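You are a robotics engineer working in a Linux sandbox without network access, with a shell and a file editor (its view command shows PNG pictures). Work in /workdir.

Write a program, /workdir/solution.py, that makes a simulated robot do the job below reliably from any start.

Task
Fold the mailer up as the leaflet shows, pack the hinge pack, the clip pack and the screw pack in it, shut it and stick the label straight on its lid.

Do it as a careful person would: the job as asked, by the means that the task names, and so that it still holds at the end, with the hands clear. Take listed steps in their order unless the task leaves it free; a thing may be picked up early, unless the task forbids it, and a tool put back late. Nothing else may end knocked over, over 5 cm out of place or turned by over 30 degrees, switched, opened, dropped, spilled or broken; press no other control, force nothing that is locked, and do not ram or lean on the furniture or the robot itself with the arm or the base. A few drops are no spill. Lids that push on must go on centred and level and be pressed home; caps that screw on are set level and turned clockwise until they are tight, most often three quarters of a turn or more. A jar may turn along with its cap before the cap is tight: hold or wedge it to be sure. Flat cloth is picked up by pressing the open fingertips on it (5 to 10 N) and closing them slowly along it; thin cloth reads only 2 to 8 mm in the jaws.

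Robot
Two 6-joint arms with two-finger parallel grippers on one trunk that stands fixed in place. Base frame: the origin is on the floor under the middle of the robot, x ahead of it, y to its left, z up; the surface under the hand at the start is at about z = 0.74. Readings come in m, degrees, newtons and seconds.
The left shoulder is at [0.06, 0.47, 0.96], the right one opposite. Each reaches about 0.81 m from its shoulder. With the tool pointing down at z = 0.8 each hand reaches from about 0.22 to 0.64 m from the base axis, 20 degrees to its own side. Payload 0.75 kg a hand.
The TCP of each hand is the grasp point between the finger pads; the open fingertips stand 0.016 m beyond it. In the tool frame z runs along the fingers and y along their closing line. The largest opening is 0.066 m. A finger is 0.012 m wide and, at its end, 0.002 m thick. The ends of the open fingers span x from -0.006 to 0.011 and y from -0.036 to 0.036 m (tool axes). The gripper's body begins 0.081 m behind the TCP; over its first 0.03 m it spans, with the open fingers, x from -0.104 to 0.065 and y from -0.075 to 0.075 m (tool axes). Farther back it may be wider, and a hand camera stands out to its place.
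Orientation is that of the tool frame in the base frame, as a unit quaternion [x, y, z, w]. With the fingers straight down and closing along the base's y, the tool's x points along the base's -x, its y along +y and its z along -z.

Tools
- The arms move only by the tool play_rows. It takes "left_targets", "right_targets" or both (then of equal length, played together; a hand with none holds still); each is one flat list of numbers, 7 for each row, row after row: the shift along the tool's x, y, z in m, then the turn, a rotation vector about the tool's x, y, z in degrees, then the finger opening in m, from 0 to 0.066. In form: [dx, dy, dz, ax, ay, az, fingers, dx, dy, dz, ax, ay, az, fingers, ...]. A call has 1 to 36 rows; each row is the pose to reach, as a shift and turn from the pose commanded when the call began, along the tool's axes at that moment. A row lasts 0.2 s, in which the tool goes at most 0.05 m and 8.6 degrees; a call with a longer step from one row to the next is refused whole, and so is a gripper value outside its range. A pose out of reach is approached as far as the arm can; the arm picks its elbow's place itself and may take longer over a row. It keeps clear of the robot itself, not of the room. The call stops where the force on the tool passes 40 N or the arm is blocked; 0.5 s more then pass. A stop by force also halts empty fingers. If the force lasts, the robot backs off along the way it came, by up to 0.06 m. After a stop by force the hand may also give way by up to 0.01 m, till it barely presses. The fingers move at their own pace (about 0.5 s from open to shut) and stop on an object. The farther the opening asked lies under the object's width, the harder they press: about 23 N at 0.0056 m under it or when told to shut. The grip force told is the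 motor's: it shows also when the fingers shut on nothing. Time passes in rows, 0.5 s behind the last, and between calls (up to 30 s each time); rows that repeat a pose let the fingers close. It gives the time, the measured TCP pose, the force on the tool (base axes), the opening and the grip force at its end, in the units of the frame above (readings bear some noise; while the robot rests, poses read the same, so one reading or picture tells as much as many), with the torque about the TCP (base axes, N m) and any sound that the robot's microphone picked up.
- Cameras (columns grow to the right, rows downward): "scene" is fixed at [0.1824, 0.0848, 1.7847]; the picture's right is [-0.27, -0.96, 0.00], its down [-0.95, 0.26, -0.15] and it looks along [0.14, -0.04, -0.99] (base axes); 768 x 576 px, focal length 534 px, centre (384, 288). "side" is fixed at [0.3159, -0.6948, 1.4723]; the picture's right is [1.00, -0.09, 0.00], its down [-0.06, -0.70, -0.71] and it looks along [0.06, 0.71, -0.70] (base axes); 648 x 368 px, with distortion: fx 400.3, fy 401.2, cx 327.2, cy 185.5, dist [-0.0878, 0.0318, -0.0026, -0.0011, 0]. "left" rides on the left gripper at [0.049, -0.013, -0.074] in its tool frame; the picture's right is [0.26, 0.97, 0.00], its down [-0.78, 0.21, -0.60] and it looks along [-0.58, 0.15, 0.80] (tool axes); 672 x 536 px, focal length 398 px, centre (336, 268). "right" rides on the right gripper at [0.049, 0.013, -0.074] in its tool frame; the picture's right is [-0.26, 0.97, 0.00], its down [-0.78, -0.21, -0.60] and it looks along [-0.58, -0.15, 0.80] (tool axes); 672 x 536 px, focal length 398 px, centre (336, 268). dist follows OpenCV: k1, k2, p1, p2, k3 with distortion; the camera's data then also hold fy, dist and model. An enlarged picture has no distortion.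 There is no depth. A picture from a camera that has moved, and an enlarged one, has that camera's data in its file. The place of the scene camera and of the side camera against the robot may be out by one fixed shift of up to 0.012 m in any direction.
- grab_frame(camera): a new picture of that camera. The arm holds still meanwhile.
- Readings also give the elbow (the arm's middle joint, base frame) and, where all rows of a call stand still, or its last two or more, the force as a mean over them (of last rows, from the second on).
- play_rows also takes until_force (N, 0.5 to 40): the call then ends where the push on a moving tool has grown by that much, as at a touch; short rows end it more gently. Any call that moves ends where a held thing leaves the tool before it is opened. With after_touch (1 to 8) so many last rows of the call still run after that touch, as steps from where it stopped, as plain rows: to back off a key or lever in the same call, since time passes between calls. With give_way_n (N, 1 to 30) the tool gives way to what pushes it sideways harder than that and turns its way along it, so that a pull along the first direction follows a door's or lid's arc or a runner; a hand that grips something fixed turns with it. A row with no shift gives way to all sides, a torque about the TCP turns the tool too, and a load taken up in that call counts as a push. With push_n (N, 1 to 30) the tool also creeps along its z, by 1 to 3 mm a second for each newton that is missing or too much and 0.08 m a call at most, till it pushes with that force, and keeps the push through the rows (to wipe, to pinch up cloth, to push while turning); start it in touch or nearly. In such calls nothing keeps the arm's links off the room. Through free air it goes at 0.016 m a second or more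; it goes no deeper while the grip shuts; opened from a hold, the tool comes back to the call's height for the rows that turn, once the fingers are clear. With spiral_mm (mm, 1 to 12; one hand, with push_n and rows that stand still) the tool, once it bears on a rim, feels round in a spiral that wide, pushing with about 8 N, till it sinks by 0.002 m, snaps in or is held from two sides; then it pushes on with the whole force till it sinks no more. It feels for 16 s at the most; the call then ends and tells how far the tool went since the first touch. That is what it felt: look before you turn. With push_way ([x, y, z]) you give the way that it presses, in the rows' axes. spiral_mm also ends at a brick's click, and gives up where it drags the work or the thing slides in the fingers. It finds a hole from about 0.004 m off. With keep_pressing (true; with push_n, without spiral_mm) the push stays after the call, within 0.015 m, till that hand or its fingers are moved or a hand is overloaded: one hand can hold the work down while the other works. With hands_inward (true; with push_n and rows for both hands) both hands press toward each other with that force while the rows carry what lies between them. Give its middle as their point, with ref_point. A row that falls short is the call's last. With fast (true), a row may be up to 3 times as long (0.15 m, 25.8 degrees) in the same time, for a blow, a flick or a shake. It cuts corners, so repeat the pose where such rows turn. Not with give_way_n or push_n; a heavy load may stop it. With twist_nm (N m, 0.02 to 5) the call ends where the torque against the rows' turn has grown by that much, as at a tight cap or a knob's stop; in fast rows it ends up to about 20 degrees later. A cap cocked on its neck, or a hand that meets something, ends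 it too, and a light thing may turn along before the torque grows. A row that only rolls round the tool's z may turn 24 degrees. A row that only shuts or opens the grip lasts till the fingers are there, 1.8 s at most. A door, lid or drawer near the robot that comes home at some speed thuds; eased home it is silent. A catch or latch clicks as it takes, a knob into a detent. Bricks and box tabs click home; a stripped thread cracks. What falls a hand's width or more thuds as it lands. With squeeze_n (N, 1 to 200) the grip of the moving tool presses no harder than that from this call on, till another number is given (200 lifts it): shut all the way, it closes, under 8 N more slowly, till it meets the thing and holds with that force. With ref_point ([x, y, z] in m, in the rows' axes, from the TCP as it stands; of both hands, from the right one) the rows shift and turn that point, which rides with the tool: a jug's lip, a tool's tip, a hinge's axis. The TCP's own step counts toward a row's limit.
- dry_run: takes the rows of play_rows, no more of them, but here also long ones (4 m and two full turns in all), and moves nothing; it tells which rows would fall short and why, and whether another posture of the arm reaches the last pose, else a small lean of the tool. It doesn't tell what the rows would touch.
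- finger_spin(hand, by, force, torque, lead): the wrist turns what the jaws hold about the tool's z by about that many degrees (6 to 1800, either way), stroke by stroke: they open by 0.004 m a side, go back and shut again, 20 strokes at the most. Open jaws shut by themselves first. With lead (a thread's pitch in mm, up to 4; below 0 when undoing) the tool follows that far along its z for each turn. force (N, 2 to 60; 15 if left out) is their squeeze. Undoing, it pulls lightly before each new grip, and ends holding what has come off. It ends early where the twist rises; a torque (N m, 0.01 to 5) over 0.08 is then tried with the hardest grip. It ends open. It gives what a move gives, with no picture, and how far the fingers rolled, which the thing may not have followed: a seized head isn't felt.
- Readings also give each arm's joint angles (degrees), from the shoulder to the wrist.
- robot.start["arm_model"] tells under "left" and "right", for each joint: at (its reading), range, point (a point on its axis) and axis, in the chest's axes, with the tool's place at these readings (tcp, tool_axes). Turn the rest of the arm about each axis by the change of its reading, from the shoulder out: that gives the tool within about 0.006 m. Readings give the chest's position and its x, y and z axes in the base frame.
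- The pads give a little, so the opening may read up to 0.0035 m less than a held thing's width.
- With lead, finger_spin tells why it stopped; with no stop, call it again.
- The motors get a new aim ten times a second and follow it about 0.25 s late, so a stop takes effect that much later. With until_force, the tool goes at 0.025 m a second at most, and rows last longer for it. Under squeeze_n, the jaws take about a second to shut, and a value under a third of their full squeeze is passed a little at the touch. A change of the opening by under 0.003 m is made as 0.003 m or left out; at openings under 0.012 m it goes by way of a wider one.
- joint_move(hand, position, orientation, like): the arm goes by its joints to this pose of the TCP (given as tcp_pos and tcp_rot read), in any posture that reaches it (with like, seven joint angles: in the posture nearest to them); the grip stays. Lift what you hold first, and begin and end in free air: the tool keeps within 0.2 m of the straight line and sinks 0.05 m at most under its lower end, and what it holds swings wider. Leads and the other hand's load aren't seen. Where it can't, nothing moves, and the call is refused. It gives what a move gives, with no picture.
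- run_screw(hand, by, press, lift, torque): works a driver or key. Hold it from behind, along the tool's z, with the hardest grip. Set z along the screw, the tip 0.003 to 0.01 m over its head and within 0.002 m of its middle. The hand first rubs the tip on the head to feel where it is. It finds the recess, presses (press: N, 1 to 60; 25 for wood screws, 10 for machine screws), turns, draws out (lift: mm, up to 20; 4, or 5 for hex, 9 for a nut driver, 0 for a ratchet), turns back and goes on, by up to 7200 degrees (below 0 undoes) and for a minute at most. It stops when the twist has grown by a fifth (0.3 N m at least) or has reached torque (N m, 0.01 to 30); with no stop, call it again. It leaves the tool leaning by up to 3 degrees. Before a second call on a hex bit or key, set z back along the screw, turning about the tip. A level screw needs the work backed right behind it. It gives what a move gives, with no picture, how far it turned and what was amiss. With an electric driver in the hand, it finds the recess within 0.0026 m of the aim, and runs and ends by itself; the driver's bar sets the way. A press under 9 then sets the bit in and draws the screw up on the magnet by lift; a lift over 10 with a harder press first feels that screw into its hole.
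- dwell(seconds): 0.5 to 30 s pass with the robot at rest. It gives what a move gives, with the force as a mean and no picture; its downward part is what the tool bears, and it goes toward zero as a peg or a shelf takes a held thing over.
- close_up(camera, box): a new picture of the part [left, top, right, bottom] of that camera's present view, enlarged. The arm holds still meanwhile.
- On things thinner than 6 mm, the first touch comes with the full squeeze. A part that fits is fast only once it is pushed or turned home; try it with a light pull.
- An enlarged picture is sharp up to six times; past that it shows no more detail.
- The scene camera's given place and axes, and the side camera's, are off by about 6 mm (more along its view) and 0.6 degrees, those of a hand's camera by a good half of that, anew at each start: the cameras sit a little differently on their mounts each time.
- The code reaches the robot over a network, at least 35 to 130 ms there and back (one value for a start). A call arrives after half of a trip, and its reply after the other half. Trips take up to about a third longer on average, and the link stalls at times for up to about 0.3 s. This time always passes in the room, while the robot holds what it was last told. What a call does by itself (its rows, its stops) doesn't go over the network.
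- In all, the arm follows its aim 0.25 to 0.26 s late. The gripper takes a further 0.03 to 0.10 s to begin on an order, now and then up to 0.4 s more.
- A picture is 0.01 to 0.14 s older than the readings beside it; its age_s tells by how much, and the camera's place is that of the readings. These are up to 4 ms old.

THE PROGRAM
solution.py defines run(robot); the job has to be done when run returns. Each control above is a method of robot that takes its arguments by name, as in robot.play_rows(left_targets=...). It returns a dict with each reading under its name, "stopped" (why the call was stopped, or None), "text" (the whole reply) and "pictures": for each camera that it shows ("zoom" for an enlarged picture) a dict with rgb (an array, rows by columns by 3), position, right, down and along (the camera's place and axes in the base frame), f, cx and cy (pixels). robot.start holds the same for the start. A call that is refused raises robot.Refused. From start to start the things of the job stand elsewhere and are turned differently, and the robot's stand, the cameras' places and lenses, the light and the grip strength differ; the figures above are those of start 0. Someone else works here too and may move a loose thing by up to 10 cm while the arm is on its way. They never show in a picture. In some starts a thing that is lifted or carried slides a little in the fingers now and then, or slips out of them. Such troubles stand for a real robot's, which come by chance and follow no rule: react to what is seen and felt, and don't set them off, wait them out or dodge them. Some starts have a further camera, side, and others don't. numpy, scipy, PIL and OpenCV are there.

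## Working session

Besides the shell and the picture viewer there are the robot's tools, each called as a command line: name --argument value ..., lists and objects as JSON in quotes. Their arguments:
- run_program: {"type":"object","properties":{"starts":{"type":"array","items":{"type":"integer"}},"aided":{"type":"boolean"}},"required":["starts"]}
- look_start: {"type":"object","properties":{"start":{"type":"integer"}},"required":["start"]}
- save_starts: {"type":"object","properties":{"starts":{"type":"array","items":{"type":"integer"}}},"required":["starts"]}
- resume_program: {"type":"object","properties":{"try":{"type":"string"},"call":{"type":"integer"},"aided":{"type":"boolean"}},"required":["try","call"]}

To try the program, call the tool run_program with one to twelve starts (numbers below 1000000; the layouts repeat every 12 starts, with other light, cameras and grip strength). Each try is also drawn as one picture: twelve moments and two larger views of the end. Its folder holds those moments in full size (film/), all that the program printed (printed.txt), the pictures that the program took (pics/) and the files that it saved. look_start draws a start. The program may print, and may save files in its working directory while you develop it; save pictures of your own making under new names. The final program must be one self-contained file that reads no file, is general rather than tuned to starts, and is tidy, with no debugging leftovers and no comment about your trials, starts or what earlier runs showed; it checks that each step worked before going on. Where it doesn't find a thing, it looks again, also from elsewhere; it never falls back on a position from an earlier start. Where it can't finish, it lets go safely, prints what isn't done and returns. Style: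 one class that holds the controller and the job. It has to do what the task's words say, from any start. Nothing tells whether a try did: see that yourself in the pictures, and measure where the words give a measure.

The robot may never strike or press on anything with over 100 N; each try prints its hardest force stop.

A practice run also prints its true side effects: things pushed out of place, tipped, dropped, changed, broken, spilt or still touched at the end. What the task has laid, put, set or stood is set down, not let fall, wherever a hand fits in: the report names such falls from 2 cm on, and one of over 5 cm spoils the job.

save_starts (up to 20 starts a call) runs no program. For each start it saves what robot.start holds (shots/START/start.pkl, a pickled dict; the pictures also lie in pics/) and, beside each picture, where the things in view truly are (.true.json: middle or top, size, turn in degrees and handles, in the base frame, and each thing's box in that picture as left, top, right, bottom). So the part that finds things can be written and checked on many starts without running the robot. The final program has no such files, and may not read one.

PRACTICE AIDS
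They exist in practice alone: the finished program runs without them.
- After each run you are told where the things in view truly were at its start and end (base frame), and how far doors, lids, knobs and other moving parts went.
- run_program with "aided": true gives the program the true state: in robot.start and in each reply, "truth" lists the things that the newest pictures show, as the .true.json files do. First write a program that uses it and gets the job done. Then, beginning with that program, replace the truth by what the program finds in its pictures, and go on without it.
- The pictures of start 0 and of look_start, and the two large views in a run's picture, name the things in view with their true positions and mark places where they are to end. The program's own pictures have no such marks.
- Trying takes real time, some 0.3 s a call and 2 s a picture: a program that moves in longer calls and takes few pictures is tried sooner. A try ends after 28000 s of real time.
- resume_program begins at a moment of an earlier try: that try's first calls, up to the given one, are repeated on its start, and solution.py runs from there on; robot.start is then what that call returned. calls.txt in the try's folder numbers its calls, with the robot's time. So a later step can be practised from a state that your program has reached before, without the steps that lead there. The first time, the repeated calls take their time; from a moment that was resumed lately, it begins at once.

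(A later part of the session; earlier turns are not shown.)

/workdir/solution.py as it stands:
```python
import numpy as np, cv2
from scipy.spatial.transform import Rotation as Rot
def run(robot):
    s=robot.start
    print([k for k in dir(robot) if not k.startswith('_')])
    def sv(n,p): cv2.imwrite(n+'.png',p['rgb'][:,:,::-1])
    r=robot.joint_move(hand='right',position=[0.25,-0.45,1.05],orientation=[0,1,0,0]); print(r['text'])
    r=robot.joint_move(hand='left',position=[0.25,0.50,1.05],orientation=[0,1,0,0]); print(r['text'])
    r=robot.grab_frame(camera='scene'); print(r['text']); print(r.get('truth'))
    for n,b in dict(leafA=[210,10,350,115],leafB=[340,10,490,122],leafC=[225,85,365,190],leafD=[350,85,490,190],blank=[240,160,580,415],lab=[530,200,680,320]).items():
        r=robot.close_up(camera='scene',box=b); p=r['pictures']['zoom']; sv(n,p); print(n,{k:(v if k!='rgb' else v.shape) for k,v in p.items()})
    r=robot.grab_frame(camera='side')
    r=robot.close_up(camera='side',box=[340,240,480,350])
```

View /workdir/tmp/leaf.png

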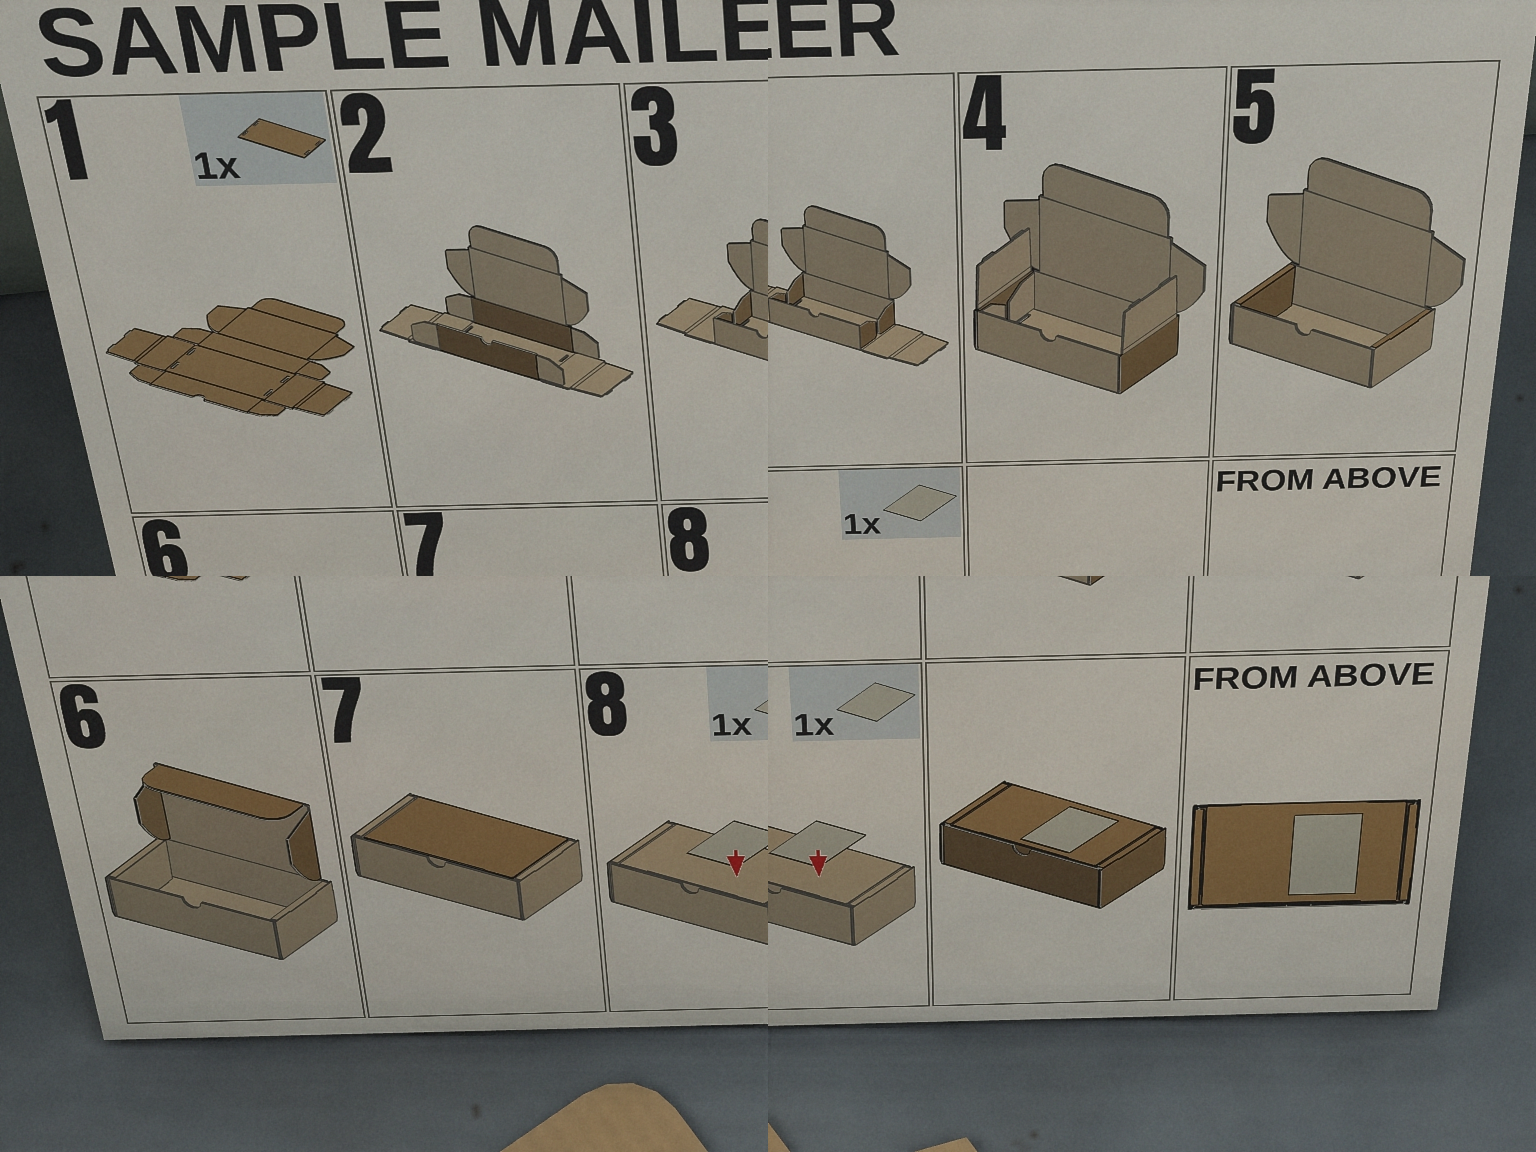

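View /workdir/runs/002_start2/blank.png

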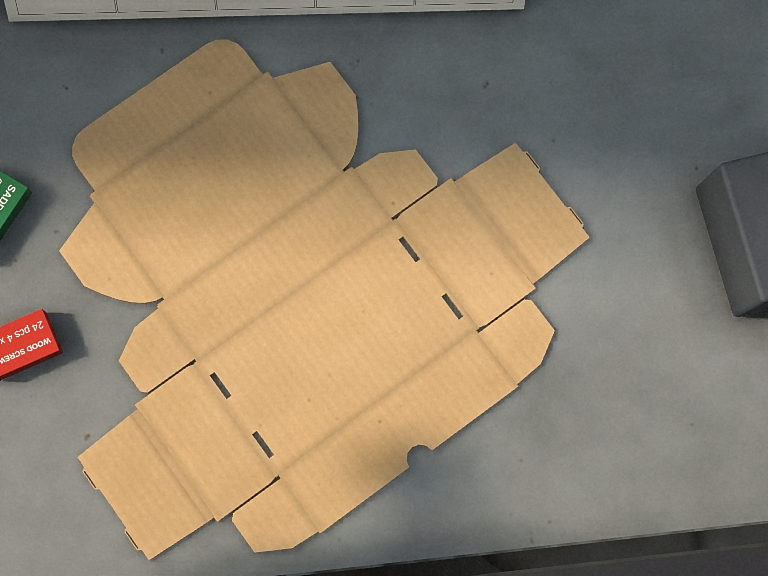

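View /workdir/tmp/a.png

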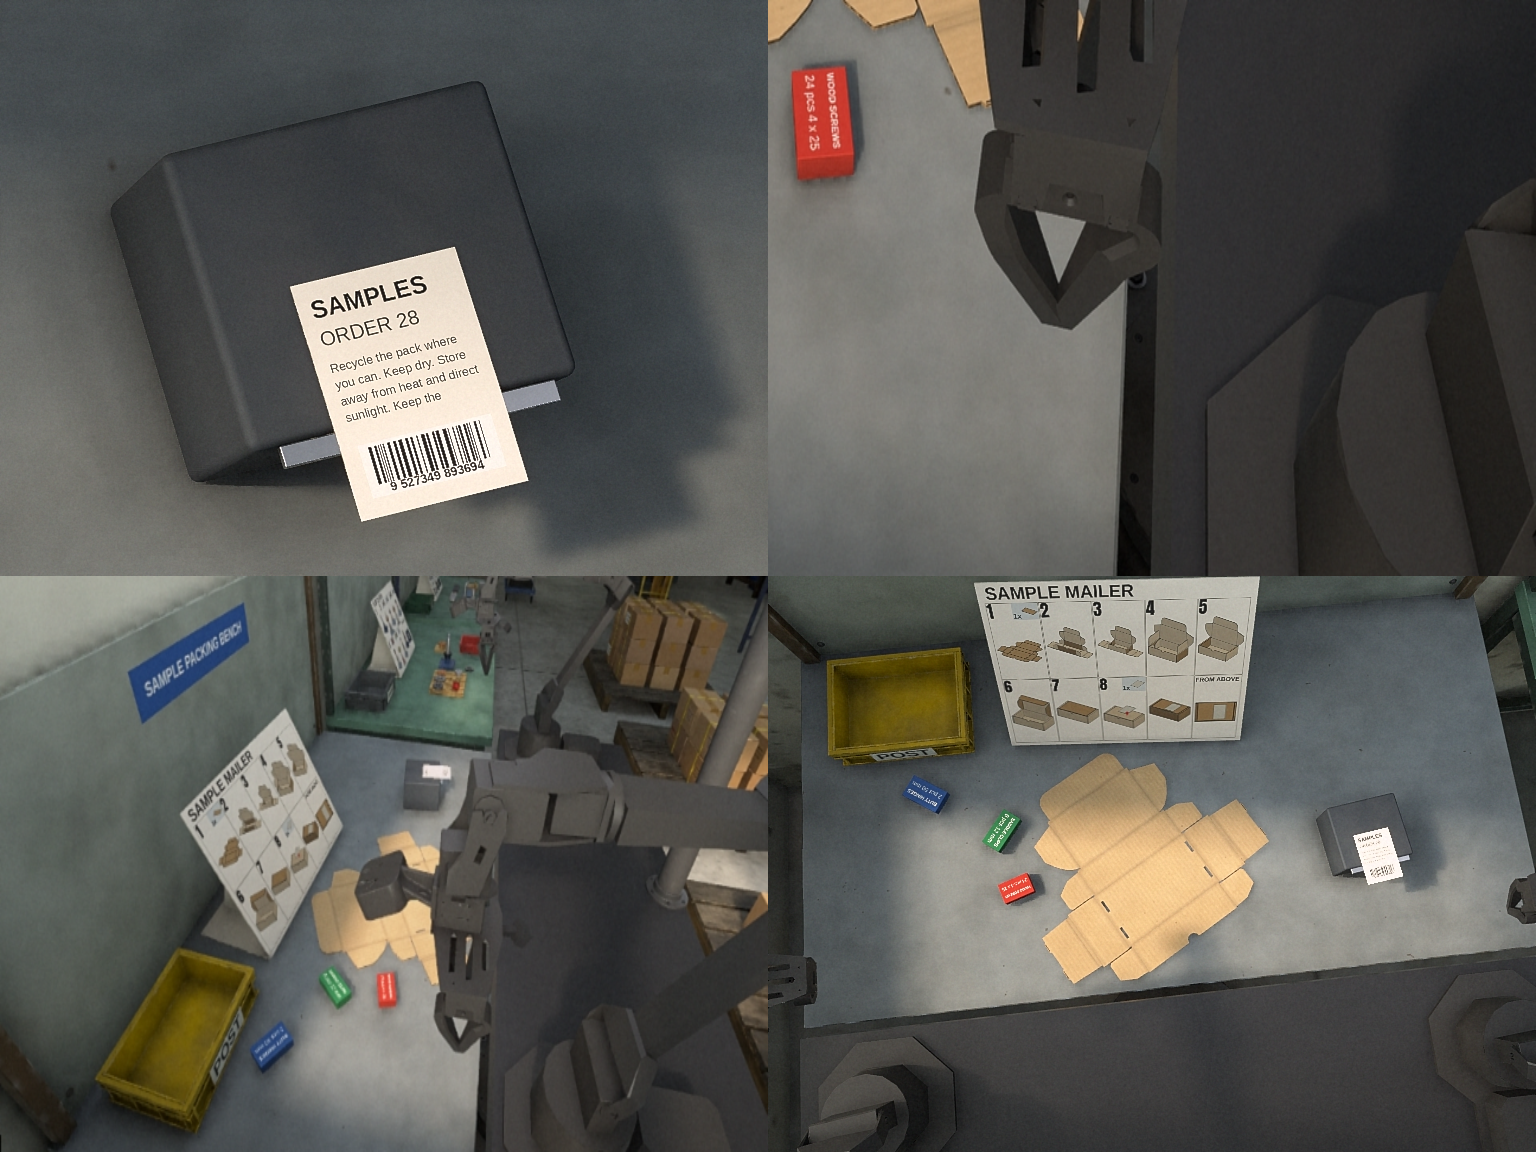

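```bash
cd /workdir; mkdir -p dev; cat > dev/base.py <<'E'
import numpy as np, cv2, time, pickle
from scipy.spatial.transform import Rotation as Rot, Slerp
np.set_printoptions(precision=4,suppress=True,linewidth=200)
A=np.array
def unit(v):
    v=A(v,float); return v/np.linalg.norm(v)
def frame(z,y):
    z=unit(z); y=A(y,float); y=unit(y-z*(y@z)); return Rot.from_matrix(np.c_[np.cross(y,z),y,z])
DOWN=Rot.from_quat([0,1,0,0])
H=('left','right')
class Dev:
    def __init__(s,robot,state=None):
        s.r=robot; s.last=robot.start; s.n=0
        s.cmd={h:s.pose(h) for h in H}
        s.grip={h:float(np.clip(s.last[h+'_opening'],0,.066)) for h in H}
        s.T={}; s.upd(s.last); s.log=[]
    def upd(s,r):
        if 'left_tcp_pos' in r: s.last=r
        for t in r.get('truth') or []: s.T[t['name']]=t
        return r
    def pose(s,h): return A(s.last[h+'_tcp_pos'],float),Rot.from_quat(s.last[h+'_tcp_rot'])
    def show(s,tag,h):
        p,R=s.pose(h); c,C=s.cmd[h]
        print(f"{tag} t={s.last['t']} {h} p={np.round(p*1000,1)} lag={np.round((p-c)*1000,1)} rot={np.round((R*C.inv()).as_rotvec(degrees=True),1)} F={s.last[h+'_wrist_force']} op={s.last[h+'_opening']} gf={s.last[h+'_gripper_force']} stop={s.last.get('stopped')}")
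    def jm(s,h,p,R,**k):
        r=s.upd(s.r.joint_move(hand=h,position=list(map(float,p)),orientation=list(map(float,R.as_quat())),**k)); s.cmd[h]=(A(p,float),R); return r
    def path(s,h,way,step=.04,turn=8):
        p0,R0=s.cmd[h]; g0=s.grip[h]; out=[]
        for w in way:
            p1=p0 if w[0] is None else A(w[0],float); R1=R0 if len(w)<2 or w[1] is None else w[1]; g1=g0 if len(w)<3 or w[2] is None else w[2]
            rv=(R0.inv()*R1).as_rotvec()
            n=max(1,int(np.ceil(np.linalg.norm(p1-p0)/step-1e-6)),int(np.ceil(np.degrees(np.linalg.norm(rv))/turn-1e-6)))
            for i in range(1,n+1): out.append((p0+(p1-p0)*i/n,R0*Rot.from_rotvec(rv*i/n),g1))
            p0,R0,g0=p1,R1,g1
        return out
    def play(s,paths,**k):
        n=max(map(len,paths.values()))
        paths={h:p+[p[-1]]*(n-len(p)) for h,p in paths.items()}
        for i in range(0,n,36):
            a={}
            for h,P in paths.items():
                c,C=s.cmd[h]; rows=[]
                for p,R,g in P[i:i+36]: rows+=[*C.inv().apply(p-c),*(C.inv()*R).as_rotvec(degrees=True),g]
                a[h+'_targets']=[float(x) for x in rows]
            r=s.upd(s.r.play_rows(**a,**k))
            for h,P in paths.items():
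                p,R,g=P[i:i+36][-1]; s.cmd[h]=(p,R); s.grip[h]=g
            if r['stopped']:
                print('STOP',r['stopped'])
                for h in paths: s.cmd[h]=s.pose(h)
                break
        return r
    def go(s,h,*way,step=.04,turn=8,**k): return s.play({h:s.path(h,way,step,turn)},**k)
    def pic(s,cam,name=None):
        r=s.upd(s.r.grab_frame(camera=cam)); p=r['pictures'][cam]
        if name: s.save(name,p)
        return p
    def save(s,name,p):
        cv2.imwrite(name+'.png',p['rgb'][:,:,::-1]); pickle.dump({k:v for k,v in p.items() if k!='rgb'}|{'read':{k:v for k,v in s.last.items() if k not in('pictures','text')}},open(name+'.pkl','wb'))
    def zoom(s,cam,P,size,name=None):
        c=s.cams[cam]; u,v=proj(c,P); d=(A(P)-c['position'])@c['along']; hh,ww=c['rgb'].shape[:2]
        w=min(size*c['f']/d/2,ww/2); h=w*hh/ww
        u=np.clip(u,w,ww-w); v=np.clip(v,h,hh-h)
        r=s.upd(s.r.close_up(camera=cam,box=[int(u-w),int(v-h),int(u+w),int(v+h)])); p=r['pictures']['zoom']
        if name: s.save(name,p)
        return p
    def getcams(s):
        s.cams={c:s.pic(c) for c in ('scene','side')}
def proj(c,P):
    d=A(P,float)-c['position']; z=d@c['along']
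    return np.stack([c['cx']+c['f']*(d@c['right'])/z,c['cy']+c['f']*(d@c['down'])/z],-1)
E
cat > dev/e1.py <<'E'
def run(robot):
    d=Dev(robot); d.cams=robot.start['pictures']
    t=time.time()
    d.jm('left',[0.25,0.5,1.05],DOWN)
    c=d.cams['scene']
    P=A([0.36,-0.02,0.95])
    al=unit(P-c['position']); z=unit(np.cross(al,[1,0,0])); z*=np.sign(z[1])
    R=frame(z,np.cross(z,-al))
    print(R.as_matrix())
    r=d.jm('right',P,R); d.show('a','right')
    d.zoom('scene',P-z*0.06,0.36,'g0'); d.zoom('scene',P-z*0.035,0.2,'g0z')
    d.go('right',(None,None,0.0),(None,)); d.show('shut','right');  d.zoom('scene',P-z*0.035,0.2,'g1z'); d.pic('right','h_shut')
    r=d.go('right',(None,R*Rot.from_euler('z',90,degrees=True),0.066)); d.show('b','right'); print(r['text']); print(r['pictures'].keys())
    d.zoom('scene',P-z*0.06,0.36,'g2'); d.zoom('scene',P-z*0.035,0.2,'g2z'); d.pic('right','h_open')
    r=d.go('right',(None,R*Rot.from_euler('z',180,degrees=True),0.066)); d.show('c','right')
    d.zoom('scene',P-z*0.06,0.36,'g3')
    r=robot.dry_run(right_targets=[0,0,0.5,0,0,0,0.066]); print(r)
    print('real',time.time()-t)
E
cat > mk.sh <<'E'
#!/bin/bash
cd /workdir; cat "$@" > solution.py; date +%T
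E
chmod +x mk.sh; ./mk.sh dev/base.py dev/e1.py
```

```text
05:03:59
```

run_program --starts '[0]'

```text
start 0: the program ran to its end; ended at 13 s after 14 calls; force stops 0; side effects: none; picture: runs/003_start0/film.png
truly, at the start (base frame, m): mailer middle [0.317, 0.055, 0.741], turned -78.0 degrees; hinge pack middle [0.272, 0.342, 0.748], turned -142.0 degrees; mailer inside top [0.321, 0.055, 0.743], turned -78.0 degrees; clip pack middle [0.572, 0.273, 0.748], turned -105.0 degrees; screw pack middle [0.392, 0.307, 0.748], turned 17.0 degrees; label middle [0.462, -0.352, 0.815], turned -79.0 degrees; mailer right outer wall middle [0.343, -0.069, 0.741], turned to -0.0 degrees (shut 90.0, open 0.0); mailer right wall top middle [0.35, -0.099, 0.741], turned to 0.0 degrees (shut 90.0, open 0.0); mailer left back ear middle [0.371, 0.187, 0.741], turned to 0.0 degrees (shut 90.0, open 0.0); mailer right back ear middle [0.42, -0.045, 0.741], turned to 0.0 degrees (shut 90.0, open 0.0); mailer left lid wing middle [0.454, 0.193, 0.741], turned to 0.0 degrees (shut 90.0, open 0.0); mailer right inner wall middle [0.356, -0.128, 0.741], turned to 0.0 degrees (shut 90.0, open 0.0); mailer right front ear middle [0.263, -0.078, 0.741], turned to -0.0 degrees (shut 90.0, open 0.0); mailer left inner wall middle [0.278, 0.238, 0.741], turned to 0.0 degrees (shut 90.0, open 0.0); mailer left wall top middle [0.284, 0.208, 0.741], turned to 0.0 degrees (shut 90.0, open 0.0); mailer left outer wall middle [0.291, 0.178, 0.741], turned to -0.0 degrees (shut 90.0, open 0.0)
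truly, at the end (base frame, m): mailer middle [0.317, 0.055, 0.741], turned -78.0 degrees; hinge pack middle [0.272, 0.342, 0.748], turned -142.0 degrees; mailer inside top [0.321, 0.055, 0.743], turned -78.0 degrees; clip pack middle [0.572, 0.273, 0.748], turned -105.0 degrees; screw pack middle [0.392, 0.307, 0.748], turned 17.0 degrees; label middle [0.462, -0.352, 0.815], turned -79.0 degrees; mailer right outer wall middle [0.343, -0.069, 0.741], turned to -0.0 degrees (shut 90.0, open 0.0); mailer right back ear middle [0.42, -0.045, 0.741], turned to 0.0 degrees (shut 90.0, open 0.0); mailer right wall top middle [0.35, -0.099, 0.741], turned to 0.0 degrees (shut 90.0, open 0.0); mailer back wall middle [0.397, 0.072, 0.741], turned to -0.0 degrees (shut 90.0, open 0.0); mailer right inner wall middle [0.356, -0.128, 0.741], turned to 0.0 degrees (shut 90.0, open 0.0); mailer right front ear middle [0.263, -0.078, 0.741], turned to -0.0 degrees (shut 90.0, open 0.0); mailer front wall middle [0.238, 0.038, 0.741], turned to 0.0 degrees (shut 90.0, open 0.0); mailer right lid wing middle [0.498, -0.016, 0.741], turned to 0.0 degrees (shut 90.0, open 0.0); mailer lid middle [0.475, 0.088, 0.741], turned to -0.0 degrees (shut 90.0, open 0.0); mailer left back ear middle [0.371, 0.187, 0.741], turned to 0.0 degrees (shut 90.0, open 0.0)
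truly, parts that move: mailer right outer wall turns from 90 (shut) to 0 (open) degrees: -0 at the start, -0 to -0 on the way, -0 at the end; mailer right wall top turns from 90 (shut) to 0 (open) degrees: 0 at the start, 0 to 0 on the way, 0 at the end; mailer left back ear turns from 90 (shut) to 0 (open) degrees: 0 at the start, 0 to 0 on the way, 0 at the end; mailer right back ear turns from 90 (shut) to 0 (open) degrees: 0 at the start, 0 to 0 on the way, 0 at the end; mailer left lid wing turns from 90 (shut) to 0 (open) degrees: 0 at the start, 0 to 0 on the way, 0 at the end; mailer right inner wall turns from 90 (shut) to 0 (open) degrees: 0 at the start, 0 to 0 on the way, 0 at the end; mailer right front ear turns from 90 (shut) to 0 (open) degrees: -0 at the start, -0 to -0 on the way, -0 at the end; mailer left inner wall turns from 90 (shut) to 0 (open) degrees: 0 at the start, 0 to 0 on the way, 0 at the end
[[-0.2066  0.9784 -0.    ]
 [ 0.1219  0.0257  0.9922]
 [ 0.9708  0.205  -0.1246]]
a t=4.7 right p=[357.2 -19.3 933.9] lag=[ -2.8   0.7 -16.1] rot=[-1.5  1.6  0.7] F=[4.6, 2.3, -2.3] op=0.066 gf=0.1 stop=None
shut t=6.3 right p=[357.4 -20.5 933.8] lag=[ -2.6  -0.5 -16.2] rot=[-1.4  1.5  0.2] F=[2.2, 2.1, -1.9] op=0.0 gf=16.2 stop=None
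b t=9.6 right p=[358.  -21.1 933.4] lag=[ -2.   -1.1 -16.6] rot=[-1.6  0.5  0.1] F=[2.3, 2.8, -2.9] op=0.066 gf=0.0 stop=None
t: 9.6
left_tcp_pos: [0.2497, 0.4994, 1.0466]
left_tcp_rot: [0.0, 1.0, -0.001, -0.008]
left_wrist_force: [2.0, -0.1, 1.6]
left_wrist_torque: [0.01, -0.03, 0.01]
left_opening: 0.066
left_gripper_force: 0.1
left_joint angles: [-8.8, -31.3, 0.0, 121.5, 0.0, 90.7, -8.8]
left_elbow: [-0.044, 0.4539, 1.2471]
right_tcp_pos: [0.358, -0.0211, 0.9334]
right_tcp_rot: [0.755, 0.077, 0.064, -0.648]
right_wrist_force: [2.3, 2.8, -2.9]
right_wrist_torque: [0.04, -0.09, 0.11]
right_opening: 0.066
right_gripper_force: 0.0
right_joint angles: [40.1, 29.0, 0.0, 110.9, 117.1, 58.4, 113.9]
right_elbow: [0.2112, -0.3431, 1.193]
right joints allow a turn about the tool's z of: [60.0, -290.0]
chest position: [0.0, 0.0002, 0.9601]
chest axes: [[1.0, 0.0, 0.0], [0.0, 1.0, 0.0], [0.0, 0.0, 1.0]]
dict_keys([])
c t=12.3 right p=[358.9 -21.1 934.8] lag=[ -1.1  -1.1 -15.2] rot=[ -1.2 -28.2   3.5] F=[2.2, 2.0, -1.8] op=0.066 gf=0.1 stop=None
{'stopped': None, 'text': 'right hand would fall short: row 1 (row 1: joint 6 at its end (1 is at the shoulder); short by 0.45 m and 1.0 degrees; no clear posture reaches the last pose from here)', 'right hand would fall short': 'row 1 (row 1: joint 6 at its end (1 is at the shoulder); short by 0.45 m and 1.0 degrees; no clear posture reaches the last pose from here)', 'pictures': {}}
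real 13.401310682296753
```

```bash
cd /workdir; cat > dev/mont.py <<'E'
import sys,cv2,numpy as np,glob,os
# usage: mont.py out cols width files...
out,cols,w=sys.argv[1],int(sys.argv[2]),int(sys.argv[3]); ims=[]
for f in sys.argv[4:]:
    im=cv2.imread(f); h=w*3//4; s=min(w/im.shape[1],h/im.shape[0]); im=cv2.resize(im,None,fx=s,fy=s,interpolation=cv2.INTER_AREA)
    c=np.zeros((h,w,3),np.uint8); c[:im.shape[0],:im.shape[1]]=im[:h,:w]; cv2.putText(c,os.path.basename(f)[:-4],(4,16),0,.55,(0,255,255),2); ims.append(c)
while len(ims)%cols: ims.append(np.zeros_like(ims[0]))
cv2.imwrite(out,np.vstack([np.hstack(ims[i:i+cols]) for i in range(0,len(ims),cols)]))
E
D=$(ls -d runs/* | tail -1); python3 dev/mont.py tmp/a.png 2 768 $D/g0.png $D/g0z.png $D/g2.png $D/g2z.png
```

```text
(no output)
```

View /workdir/tmp/a.png

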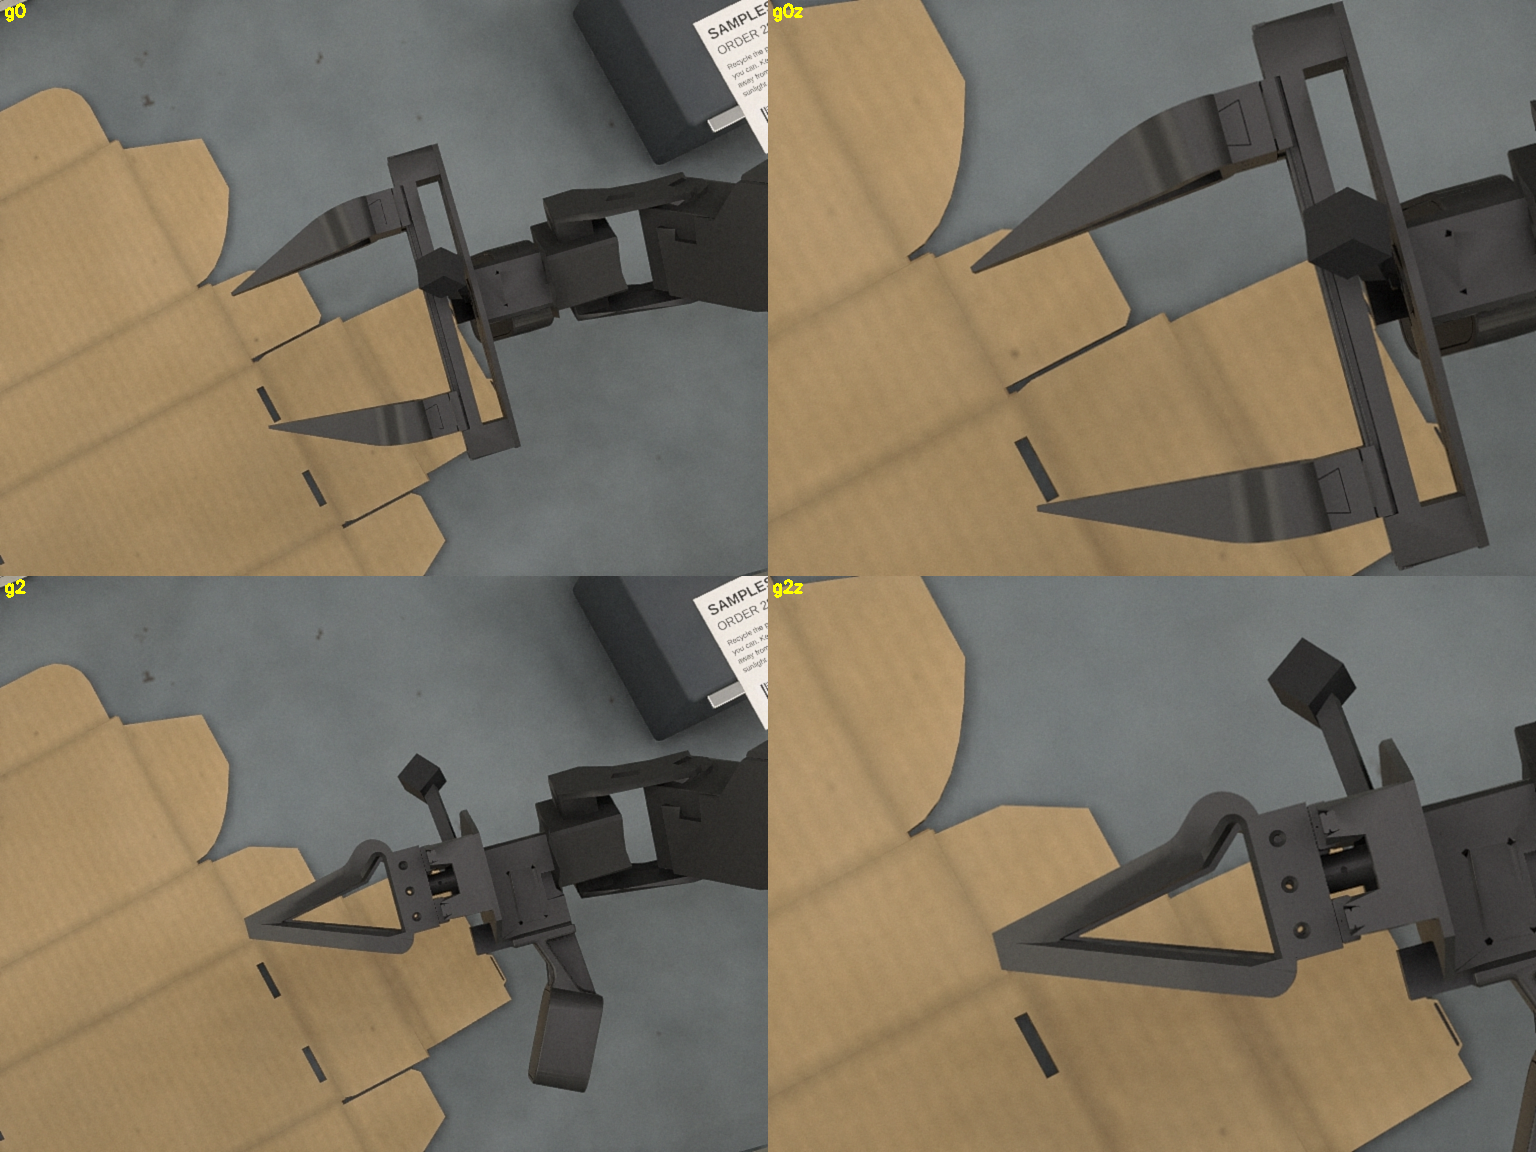

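```bash
cd /workdir; cat > tmp/rect.py <<'E'
import json,cv2,numpy as np,sys
sys.path.insert(0,'dev'); from base import *
c=json.load(open('runs/002_start2/pics/008_zoom.json')); c={k:np.array(v) for k,v in c.items()}
im=cv2.imread('runs/002_start2/blank.png')
S=3.0
X,Y=np.meshgrid(np.arange(-230,230,1/S),np.arange(280,-125,-1/S))
a=np.radians(-60+0.0)
P=np.stack([.362+(X*np.cos(a)-Y*np.sin(a))/1000,.025+(X*np.sin(a)+Y*np.cos(a))/1000,X*0+.743],-1)
uv=proj(c,P).astype(np.float32)-.5
o=cv2.remap(im,uv[...,0],uv[...,1],cv2.INTER_CUBIC)
m=((o[...,2].astype(int)-o[...,0])>30).astype(np.uint8)
cs,_=cv2.findContours(m,cv2.RETR_CCOMP,cv2.CHAIN_APPROX_NONE)
for k in cs:
    if cv2.contourArea(k)>100:
        q=cv2.approxPolyDP(k,2.2,True)[:,0]; print([(round(-230+x/S,1),round(280-y/S,1)) for x,y in q.tolist()])
for x in range(-220,230,20): cv2.putText(o,str(x),(int((x+230)*S)-10,12),0,.4,(0,255,255),1)
for y in range(-120,280,20): cv2.putText(o,str(y),(0,int((280-y)*S)+4),0,.4,(0,255,255),1)
cv2.imwrite('tmp/a.png',o)
E
python3 tmp/rect.py
```

```text
[(-206.3, 159.3), (-220.7, 138.7), (-221.0, 136.3), (-222.7, 135.7), (-228.3, 127.3), (-229.0, 124.7), (-179.3, 114.0), (-172.0, 143.0), (-171.7, 151.3), (-173.3, 152.7)]
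[(-219.3, 28.0), (-219.3, 13.0), (-216.3, 9.3), (-216.7, -24.7), (-219.7, -27.7), (-219.7, -43.0), (-216.7, -46.7), (-216.3, -55.3), (-212.7, -56.3), (-160.3, -59.0), (-158.7, -60.0), (-157.3, -63.3), (-145.0, -63.7), (-149.0, -69.0), (-149.0, -97.7), (-147.7, -99.3), (-123.3, -113.0), (-102.7, -114.3), (-99.7, -116.7), (-93.0, -117.0), (-18.3, -116.7), (-16.0, -116.0), (-14.3, -111.3), (-10.3, -107.3), (-3.3, -106.3), (2.3, -109.3), (6.7, -117.0), (89.0, -117.7), (91.3, -115.7), (113.3, -114.3), (137.3, -101.3), (139.3, -99.0), (139.3, -70.3), (135.3, -66.0), (136.0, -65.0), (147.3, -65.0), (149.3, -61.0), (205.0, -58.3), (207.0, -56.7), (207.0, -49.3), (209.7, -46.0), (209.7, -30.0), (207.0, -26.7), (206.7, -3.7), (207.0, 7.3), (209.7, 11.0), (209.3, 26.7), (207.0, 28.7), (206.3, 37.3), (150.3, 41.0), (147.3, 45.3), (132.0, 46.0), (135.7, 47.7), (139.7, 52.0), (139.0, 80.7), (115.3, 94.7), (91.7, 96.7), (89.7, 99.3), (83.3, 101.0), (95.3, 105.3), (104.0, 111.7), (112.3, 120.7), (121.7, 134.0), (128.0, 145.3), (128.0, 178.3), (124.7, 181.0), (83.7, 196.0), (83.0, 201.7), (78.0, 203.7), (78.3, 227.3), (76.7, 237.0), (71.3, 244.7), (64.7, 249.0), (59.7, 250.3), (-64.3, 251.3), (-71.0, 250.0), (-77.7, 245.7), (-83.0, 238.7), (-85.0, 230.3), (-85.3, 206.0), (-90.7, 203.7), (-91.3, 197.7), (-133.3, 183.0), (-135.7, 181.3), (-136.0, 146.7), (-121.0, 122.0), (-111.3, 111.7), (-104.7, 106.7), (-92.3, 102.0), (-97.0, 101.3), (-100.7, 98.3), (-123.0, 97.0), (-148.0, 82.3), (-148.3, 54.0), (-144.7, 48.0), (-157.0, 47.7), (-159.3, 43.3), (-214.7, 41.0), (-216.3, 39.0), (-216.3, 32.0)]
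[(86.3, -26.3), (88.3, -28.0), (88.0, -47.0), (86.7, -48.3), (84.7, -47.3), (84.3, -45.7), (84.7, -27.7)]
[(-96.0, -25.3), (-93.7, -26.3), (-94.3, -47.0), (-97.0, -47.0), (-97.7, -46.0), (-97.7, -28.0)]
[(86.0, 29.7), (87.7, 29.7), (88.7, 28.0), (88.3, 9.3), (87.0, 8.0), (85.0, 9.0), (84.7, 27.7)]
[(-96.3, 30.7), (-93.3, 29.3), (-93.3, 12.0), (-94.7, 9.0), (-97.3, 10.0), (-97.3, 26.3)]
[(91.3, 46.0), (91.7, 47.0), (98.7, 46.7), (95.7, 45.0)]
```

View /workdir/tmp/a.png

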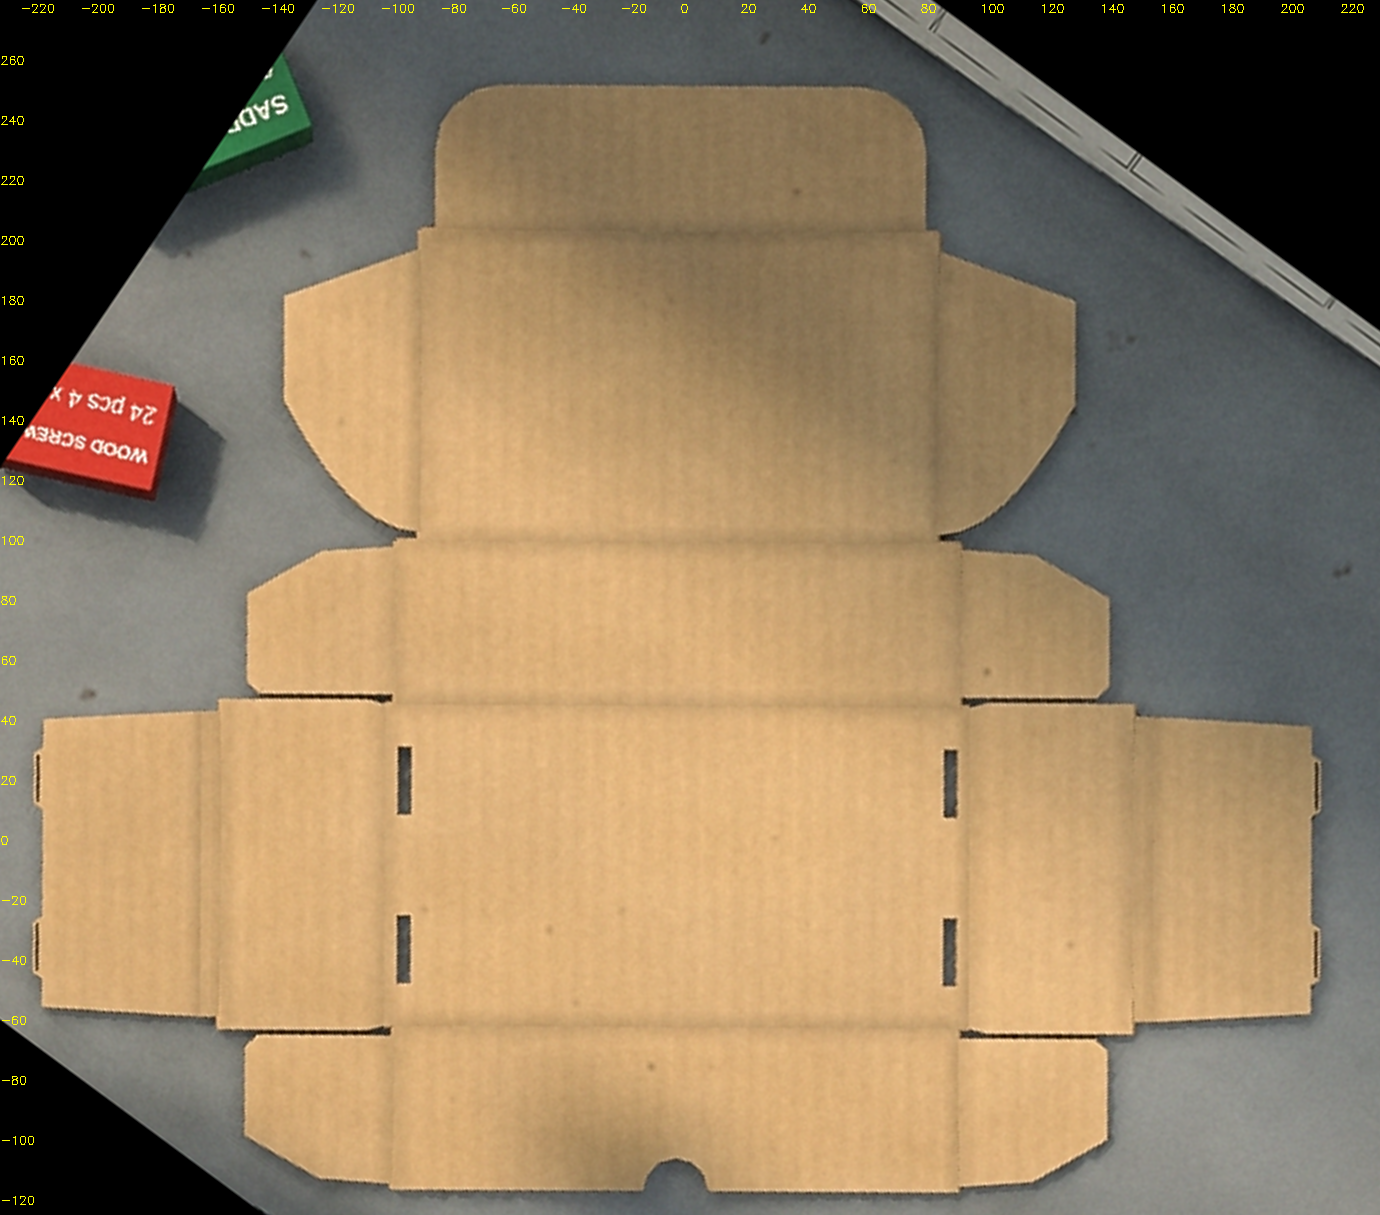

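```bash
cd /workdir; cat > dev/kin.py <<'E'
SIDE={'left':1,'right':-1}
LO=A([-175,-104,2,-175,-105,-175.]); HI=A([175,70,178,175,126,175.])
def ry(a): return Rot.from_euler('y',a,degrees=True).as_matrix()
def rz(a): return Rot.from_euler('z',a,degrees=True).as_matrix()
def fk(h,q):
    m=-SIDE[h]; p=A([.06,.47*SIDE[h],.96]); R=rz(m*q[0])@ry(q[1]); e=p+R@A([.06,0,.3])
    R=R@ry(q[2]); w=e+R@A([0,0,.3]); R=R@rz(m*q[3])@ry(q[4])@rz(m*q[5])
    return w+R@A([0,0,.2]),R,e,w
def ik(h,p,R):
    m=-SIDE[h]; R=R.as_matrix() if isinstance(R,Rot) else R
    w=A(p)-.2*R[:,2]-A([.06,.47*SIDE[h],.96]); hd=np.degrees(np.arctan2(w[1],w[0])); r=np.hypot(w[0],w[1]); D=np.hypot(r,w[2]); L=np.hypot(.06,.3)
    c=(D*D-L*L-.09)/(2*L*.3)
    if abs(c)>1: return []
    b=np.arccos(c); a=np.arctan2(r,w[2])-np.arctan2(.3*np.sin(b),L+.3*np.cos(b)); o=np.arctan2(.06,.3)
    q1=np.degrees(a-o); q2=np.degrees(b+o)
    W=(rz(hd)@ry(q1+q2)).T@R; out=[]
    for sg in (1,-1):
        q4=sg*np.degrees(np.arccos(np.clip(W[2,2],-1,1))); q3=np.degrees(np.arctan2(sg*W[1,2],sg*W[0,2])); q5=np.degrees(np.arctan2(sg*W[2,1],-sg*W[2,0]))
        q=A([m*hd,q1,q2,m*q3,q4,m*q5])
        if (q>=LO).all() and (q<=HI).all(): out.append(q)
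    return out
def q7(q): return [float(x) for x in (q[0],q[1],0,*q[2:])]
def q6(q): return A([q[0],q[1],*q[3:]],float)
E
cat > dev/e2.py <<'E'
def run(robot):
    d=Dev(robot); d.cams=robot.start['pictures']; rng=np.random.default_rng(1)
    C=A(d.T['mailer']['centre'])
    home={'left':[0.25,0.5,1.05],'right':[0.25,-0.5,1.05]}
    for h in H: d.jm(h,home[h],DOWN)
    d.zoom('scene',C+[.06,0,0],0.68,'blank')
    for h in H:
        k=0; sg=SIDE[h]; al=A([-.58,.15*sg,.8])
        while k<22:
            p=C+[rng.uniform(-.08,.12),sg*rng.uniform(-.03,.22),rng.uniform(.09,.17)]
            tilt=np.radians(rng.uniform(0,60)); az=np.radians(-sg*70+rng.uniform(-60,60))
            z=A([np.sin(tilt)*np.cos(az),np.sin(tilt)*np.sin(az),-np.cos(tilt)])
            R=frame(z,[1,0,0])*Rot.from_euler('z',rng.uniform(-180,180),degrees=True)
            cp=p+R.apply([.049,-.013*sg,-.074]); v=R.apply(al)
            if v[2]>-.55: continue
            hit=cp+v*(0.743-cp[2])/v[2]
            if np.linalg.norm(hit-C-[.04,0,0])>.1: continue
            q=[q for q in ik(h,p,R) if abs(q[3])<100 and q[2]>35 and abs(q[5])<165 and 15<q[4]<115]
            if not q: continue
            try: d.jm(h,p,R,like=q7(q[0]))
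            except robot.Refused as e: print('ref',e); continue
            d.pic(h,f'{h}{k:02d}'); k+=1
            pickle.dump(d.cmd[h],open(f'{h}{k-1:02d}.cmd','wb'))
        d.jm(h,home[h],DOWN)
E
./mk.sh dev/base.py dev/kin.py dev/e2.py
```

```text
05:05:37
```

run_program --starts '[11]' --aided true

```text
start 11: the program ran to its end; ended at 113 s after 93 calls; force stops 0; side effects: none; picture: runs/004_start11/film.png
truly, at the start (base frame, m): mailer middle [0.342, 0.01, 0.741], turned -81.0 degrees; hinge pack middle [0.405, 0.233, 0.748], turned 148.0 degrees; mailer inside top [0.346, 0.011, 0.743], turned -81.0 degrees; clip pack middle [0.309, 0.279, 0.748], turned -5.0 degrees; screw pack middle [0.574, 0.427, 0.748], turned 124.0 degrees; label middle [0.455, -0.428, 0.815], turned -66.0 degrees; mailer left back ear middle [0.403, 0.14, 0.741], turned to 0.0 degrees (shut 90.0, open 0.0); mailer left inner wall middle [0.313, 0.195, 0.741], turned to 0.0 degrees (shut 90.0, open 0.0); mailer left lid wing middle [0.486, 0.141, 0.741], turned to 0.0 degrees (shut 90.0, open 0.0); mailer right outer wall middle [0.362, -0.114, 0.741], turned to -0.0 degrees (shut 90.0, open 0.0); mailer left wall top middle [0.317, 0.165, 0.741], turned to 0.0 degrees (shut 90.0, open 0.0); mailer right wall top middle [0.367, -0.145, 0.741], turned to 0.0 degrees (shut 90.0, open 0.0); mailer right front ear middle [0.282, -0.12, 0.741], turned to -0.0 degrees (shut 90.0, open 0.0); mailer right inner wall middle [0.371, -0.175, 0.741], turned to 0.0 degrees (shut 90.0, open 0.0); mailer left outer wall middle [0.322, 0.134, 0.741], turned to -0.0 degrees (shut 90.0, open 0.0); mailer right back ear middle [0.44, -0.095, 0.741], turned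 to 0.0 degrees (shut 90.0, open 0.0)
truly, at the end (base frame, m): mailer middle [0.342, 0.01, 0.741], turned -81.0 degrees; hinge pack middle [0.405, 0.233, 0.748], turned 148.0 degrees; mailer inside top [0.346, 0.011, 0.743], turned -81.0 degrees; clip pack middle [0.309, 0.279, 0.748], turned -5.0 degrees; screw pack middle [0.574, 0.427, 0.748], turned 124.0 degrees; label middle [0.455, -0.428, 0.815], turned -66.0 degrees; label feeder middle [0.492, -0.411, 0.777], turned -66.0 degrees; mailer left inner wall middle [0.313, 0.195, 0.741], turned to 0.0 degrees (shut 90.0, open 0.0)
truly, parts that move: mailer left back ear turns from 90 (shut) to 0 (open) degrees: 0 at the start, 0 to 0 on the way, 0 at the end; mailer left inner wall turns from 90 (shut) to 0 (open) degrees: 0 at the start, 0 to 0 on the way, 0 at the end; mailer left lid wing turns from 90 (shut) to 0 (open) degrees: 0 at the start, 0 to 0 on the way, 0 at the end; mailer right outer wall turns from 90 (shut) to 0 (open) degrees: -0 at the start, -0 to -0 on the way, -0 at the end; mailer left wall top turns from 90 (shut) to 0 (open) degrees: 0 at the start, 0 to 0 on the way, 0 at the end; mailer right wall top turns from 90 (shut) to 0 (open) degrees: 0 at the start, 0 to 0 on the way, 0 at the end; mailer right front ear turns from 90 (shut) to 0 (open) degrees: -0 at the start, -0 to -0 on the way, -0 at the end; mailer right inner wall turns from 90 (shut) to 0 (open) degrees: 0 at the start, 0 to 0 on the way, 0 at the end
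```

```bash
cd /workdir; D=$(ls -d runs/* | tail -1); python3 dev/mont.py tmp/a.png 3 520 $D/left0[0-2].png $D/right0[0-2].png
```

```text
(no output)
```

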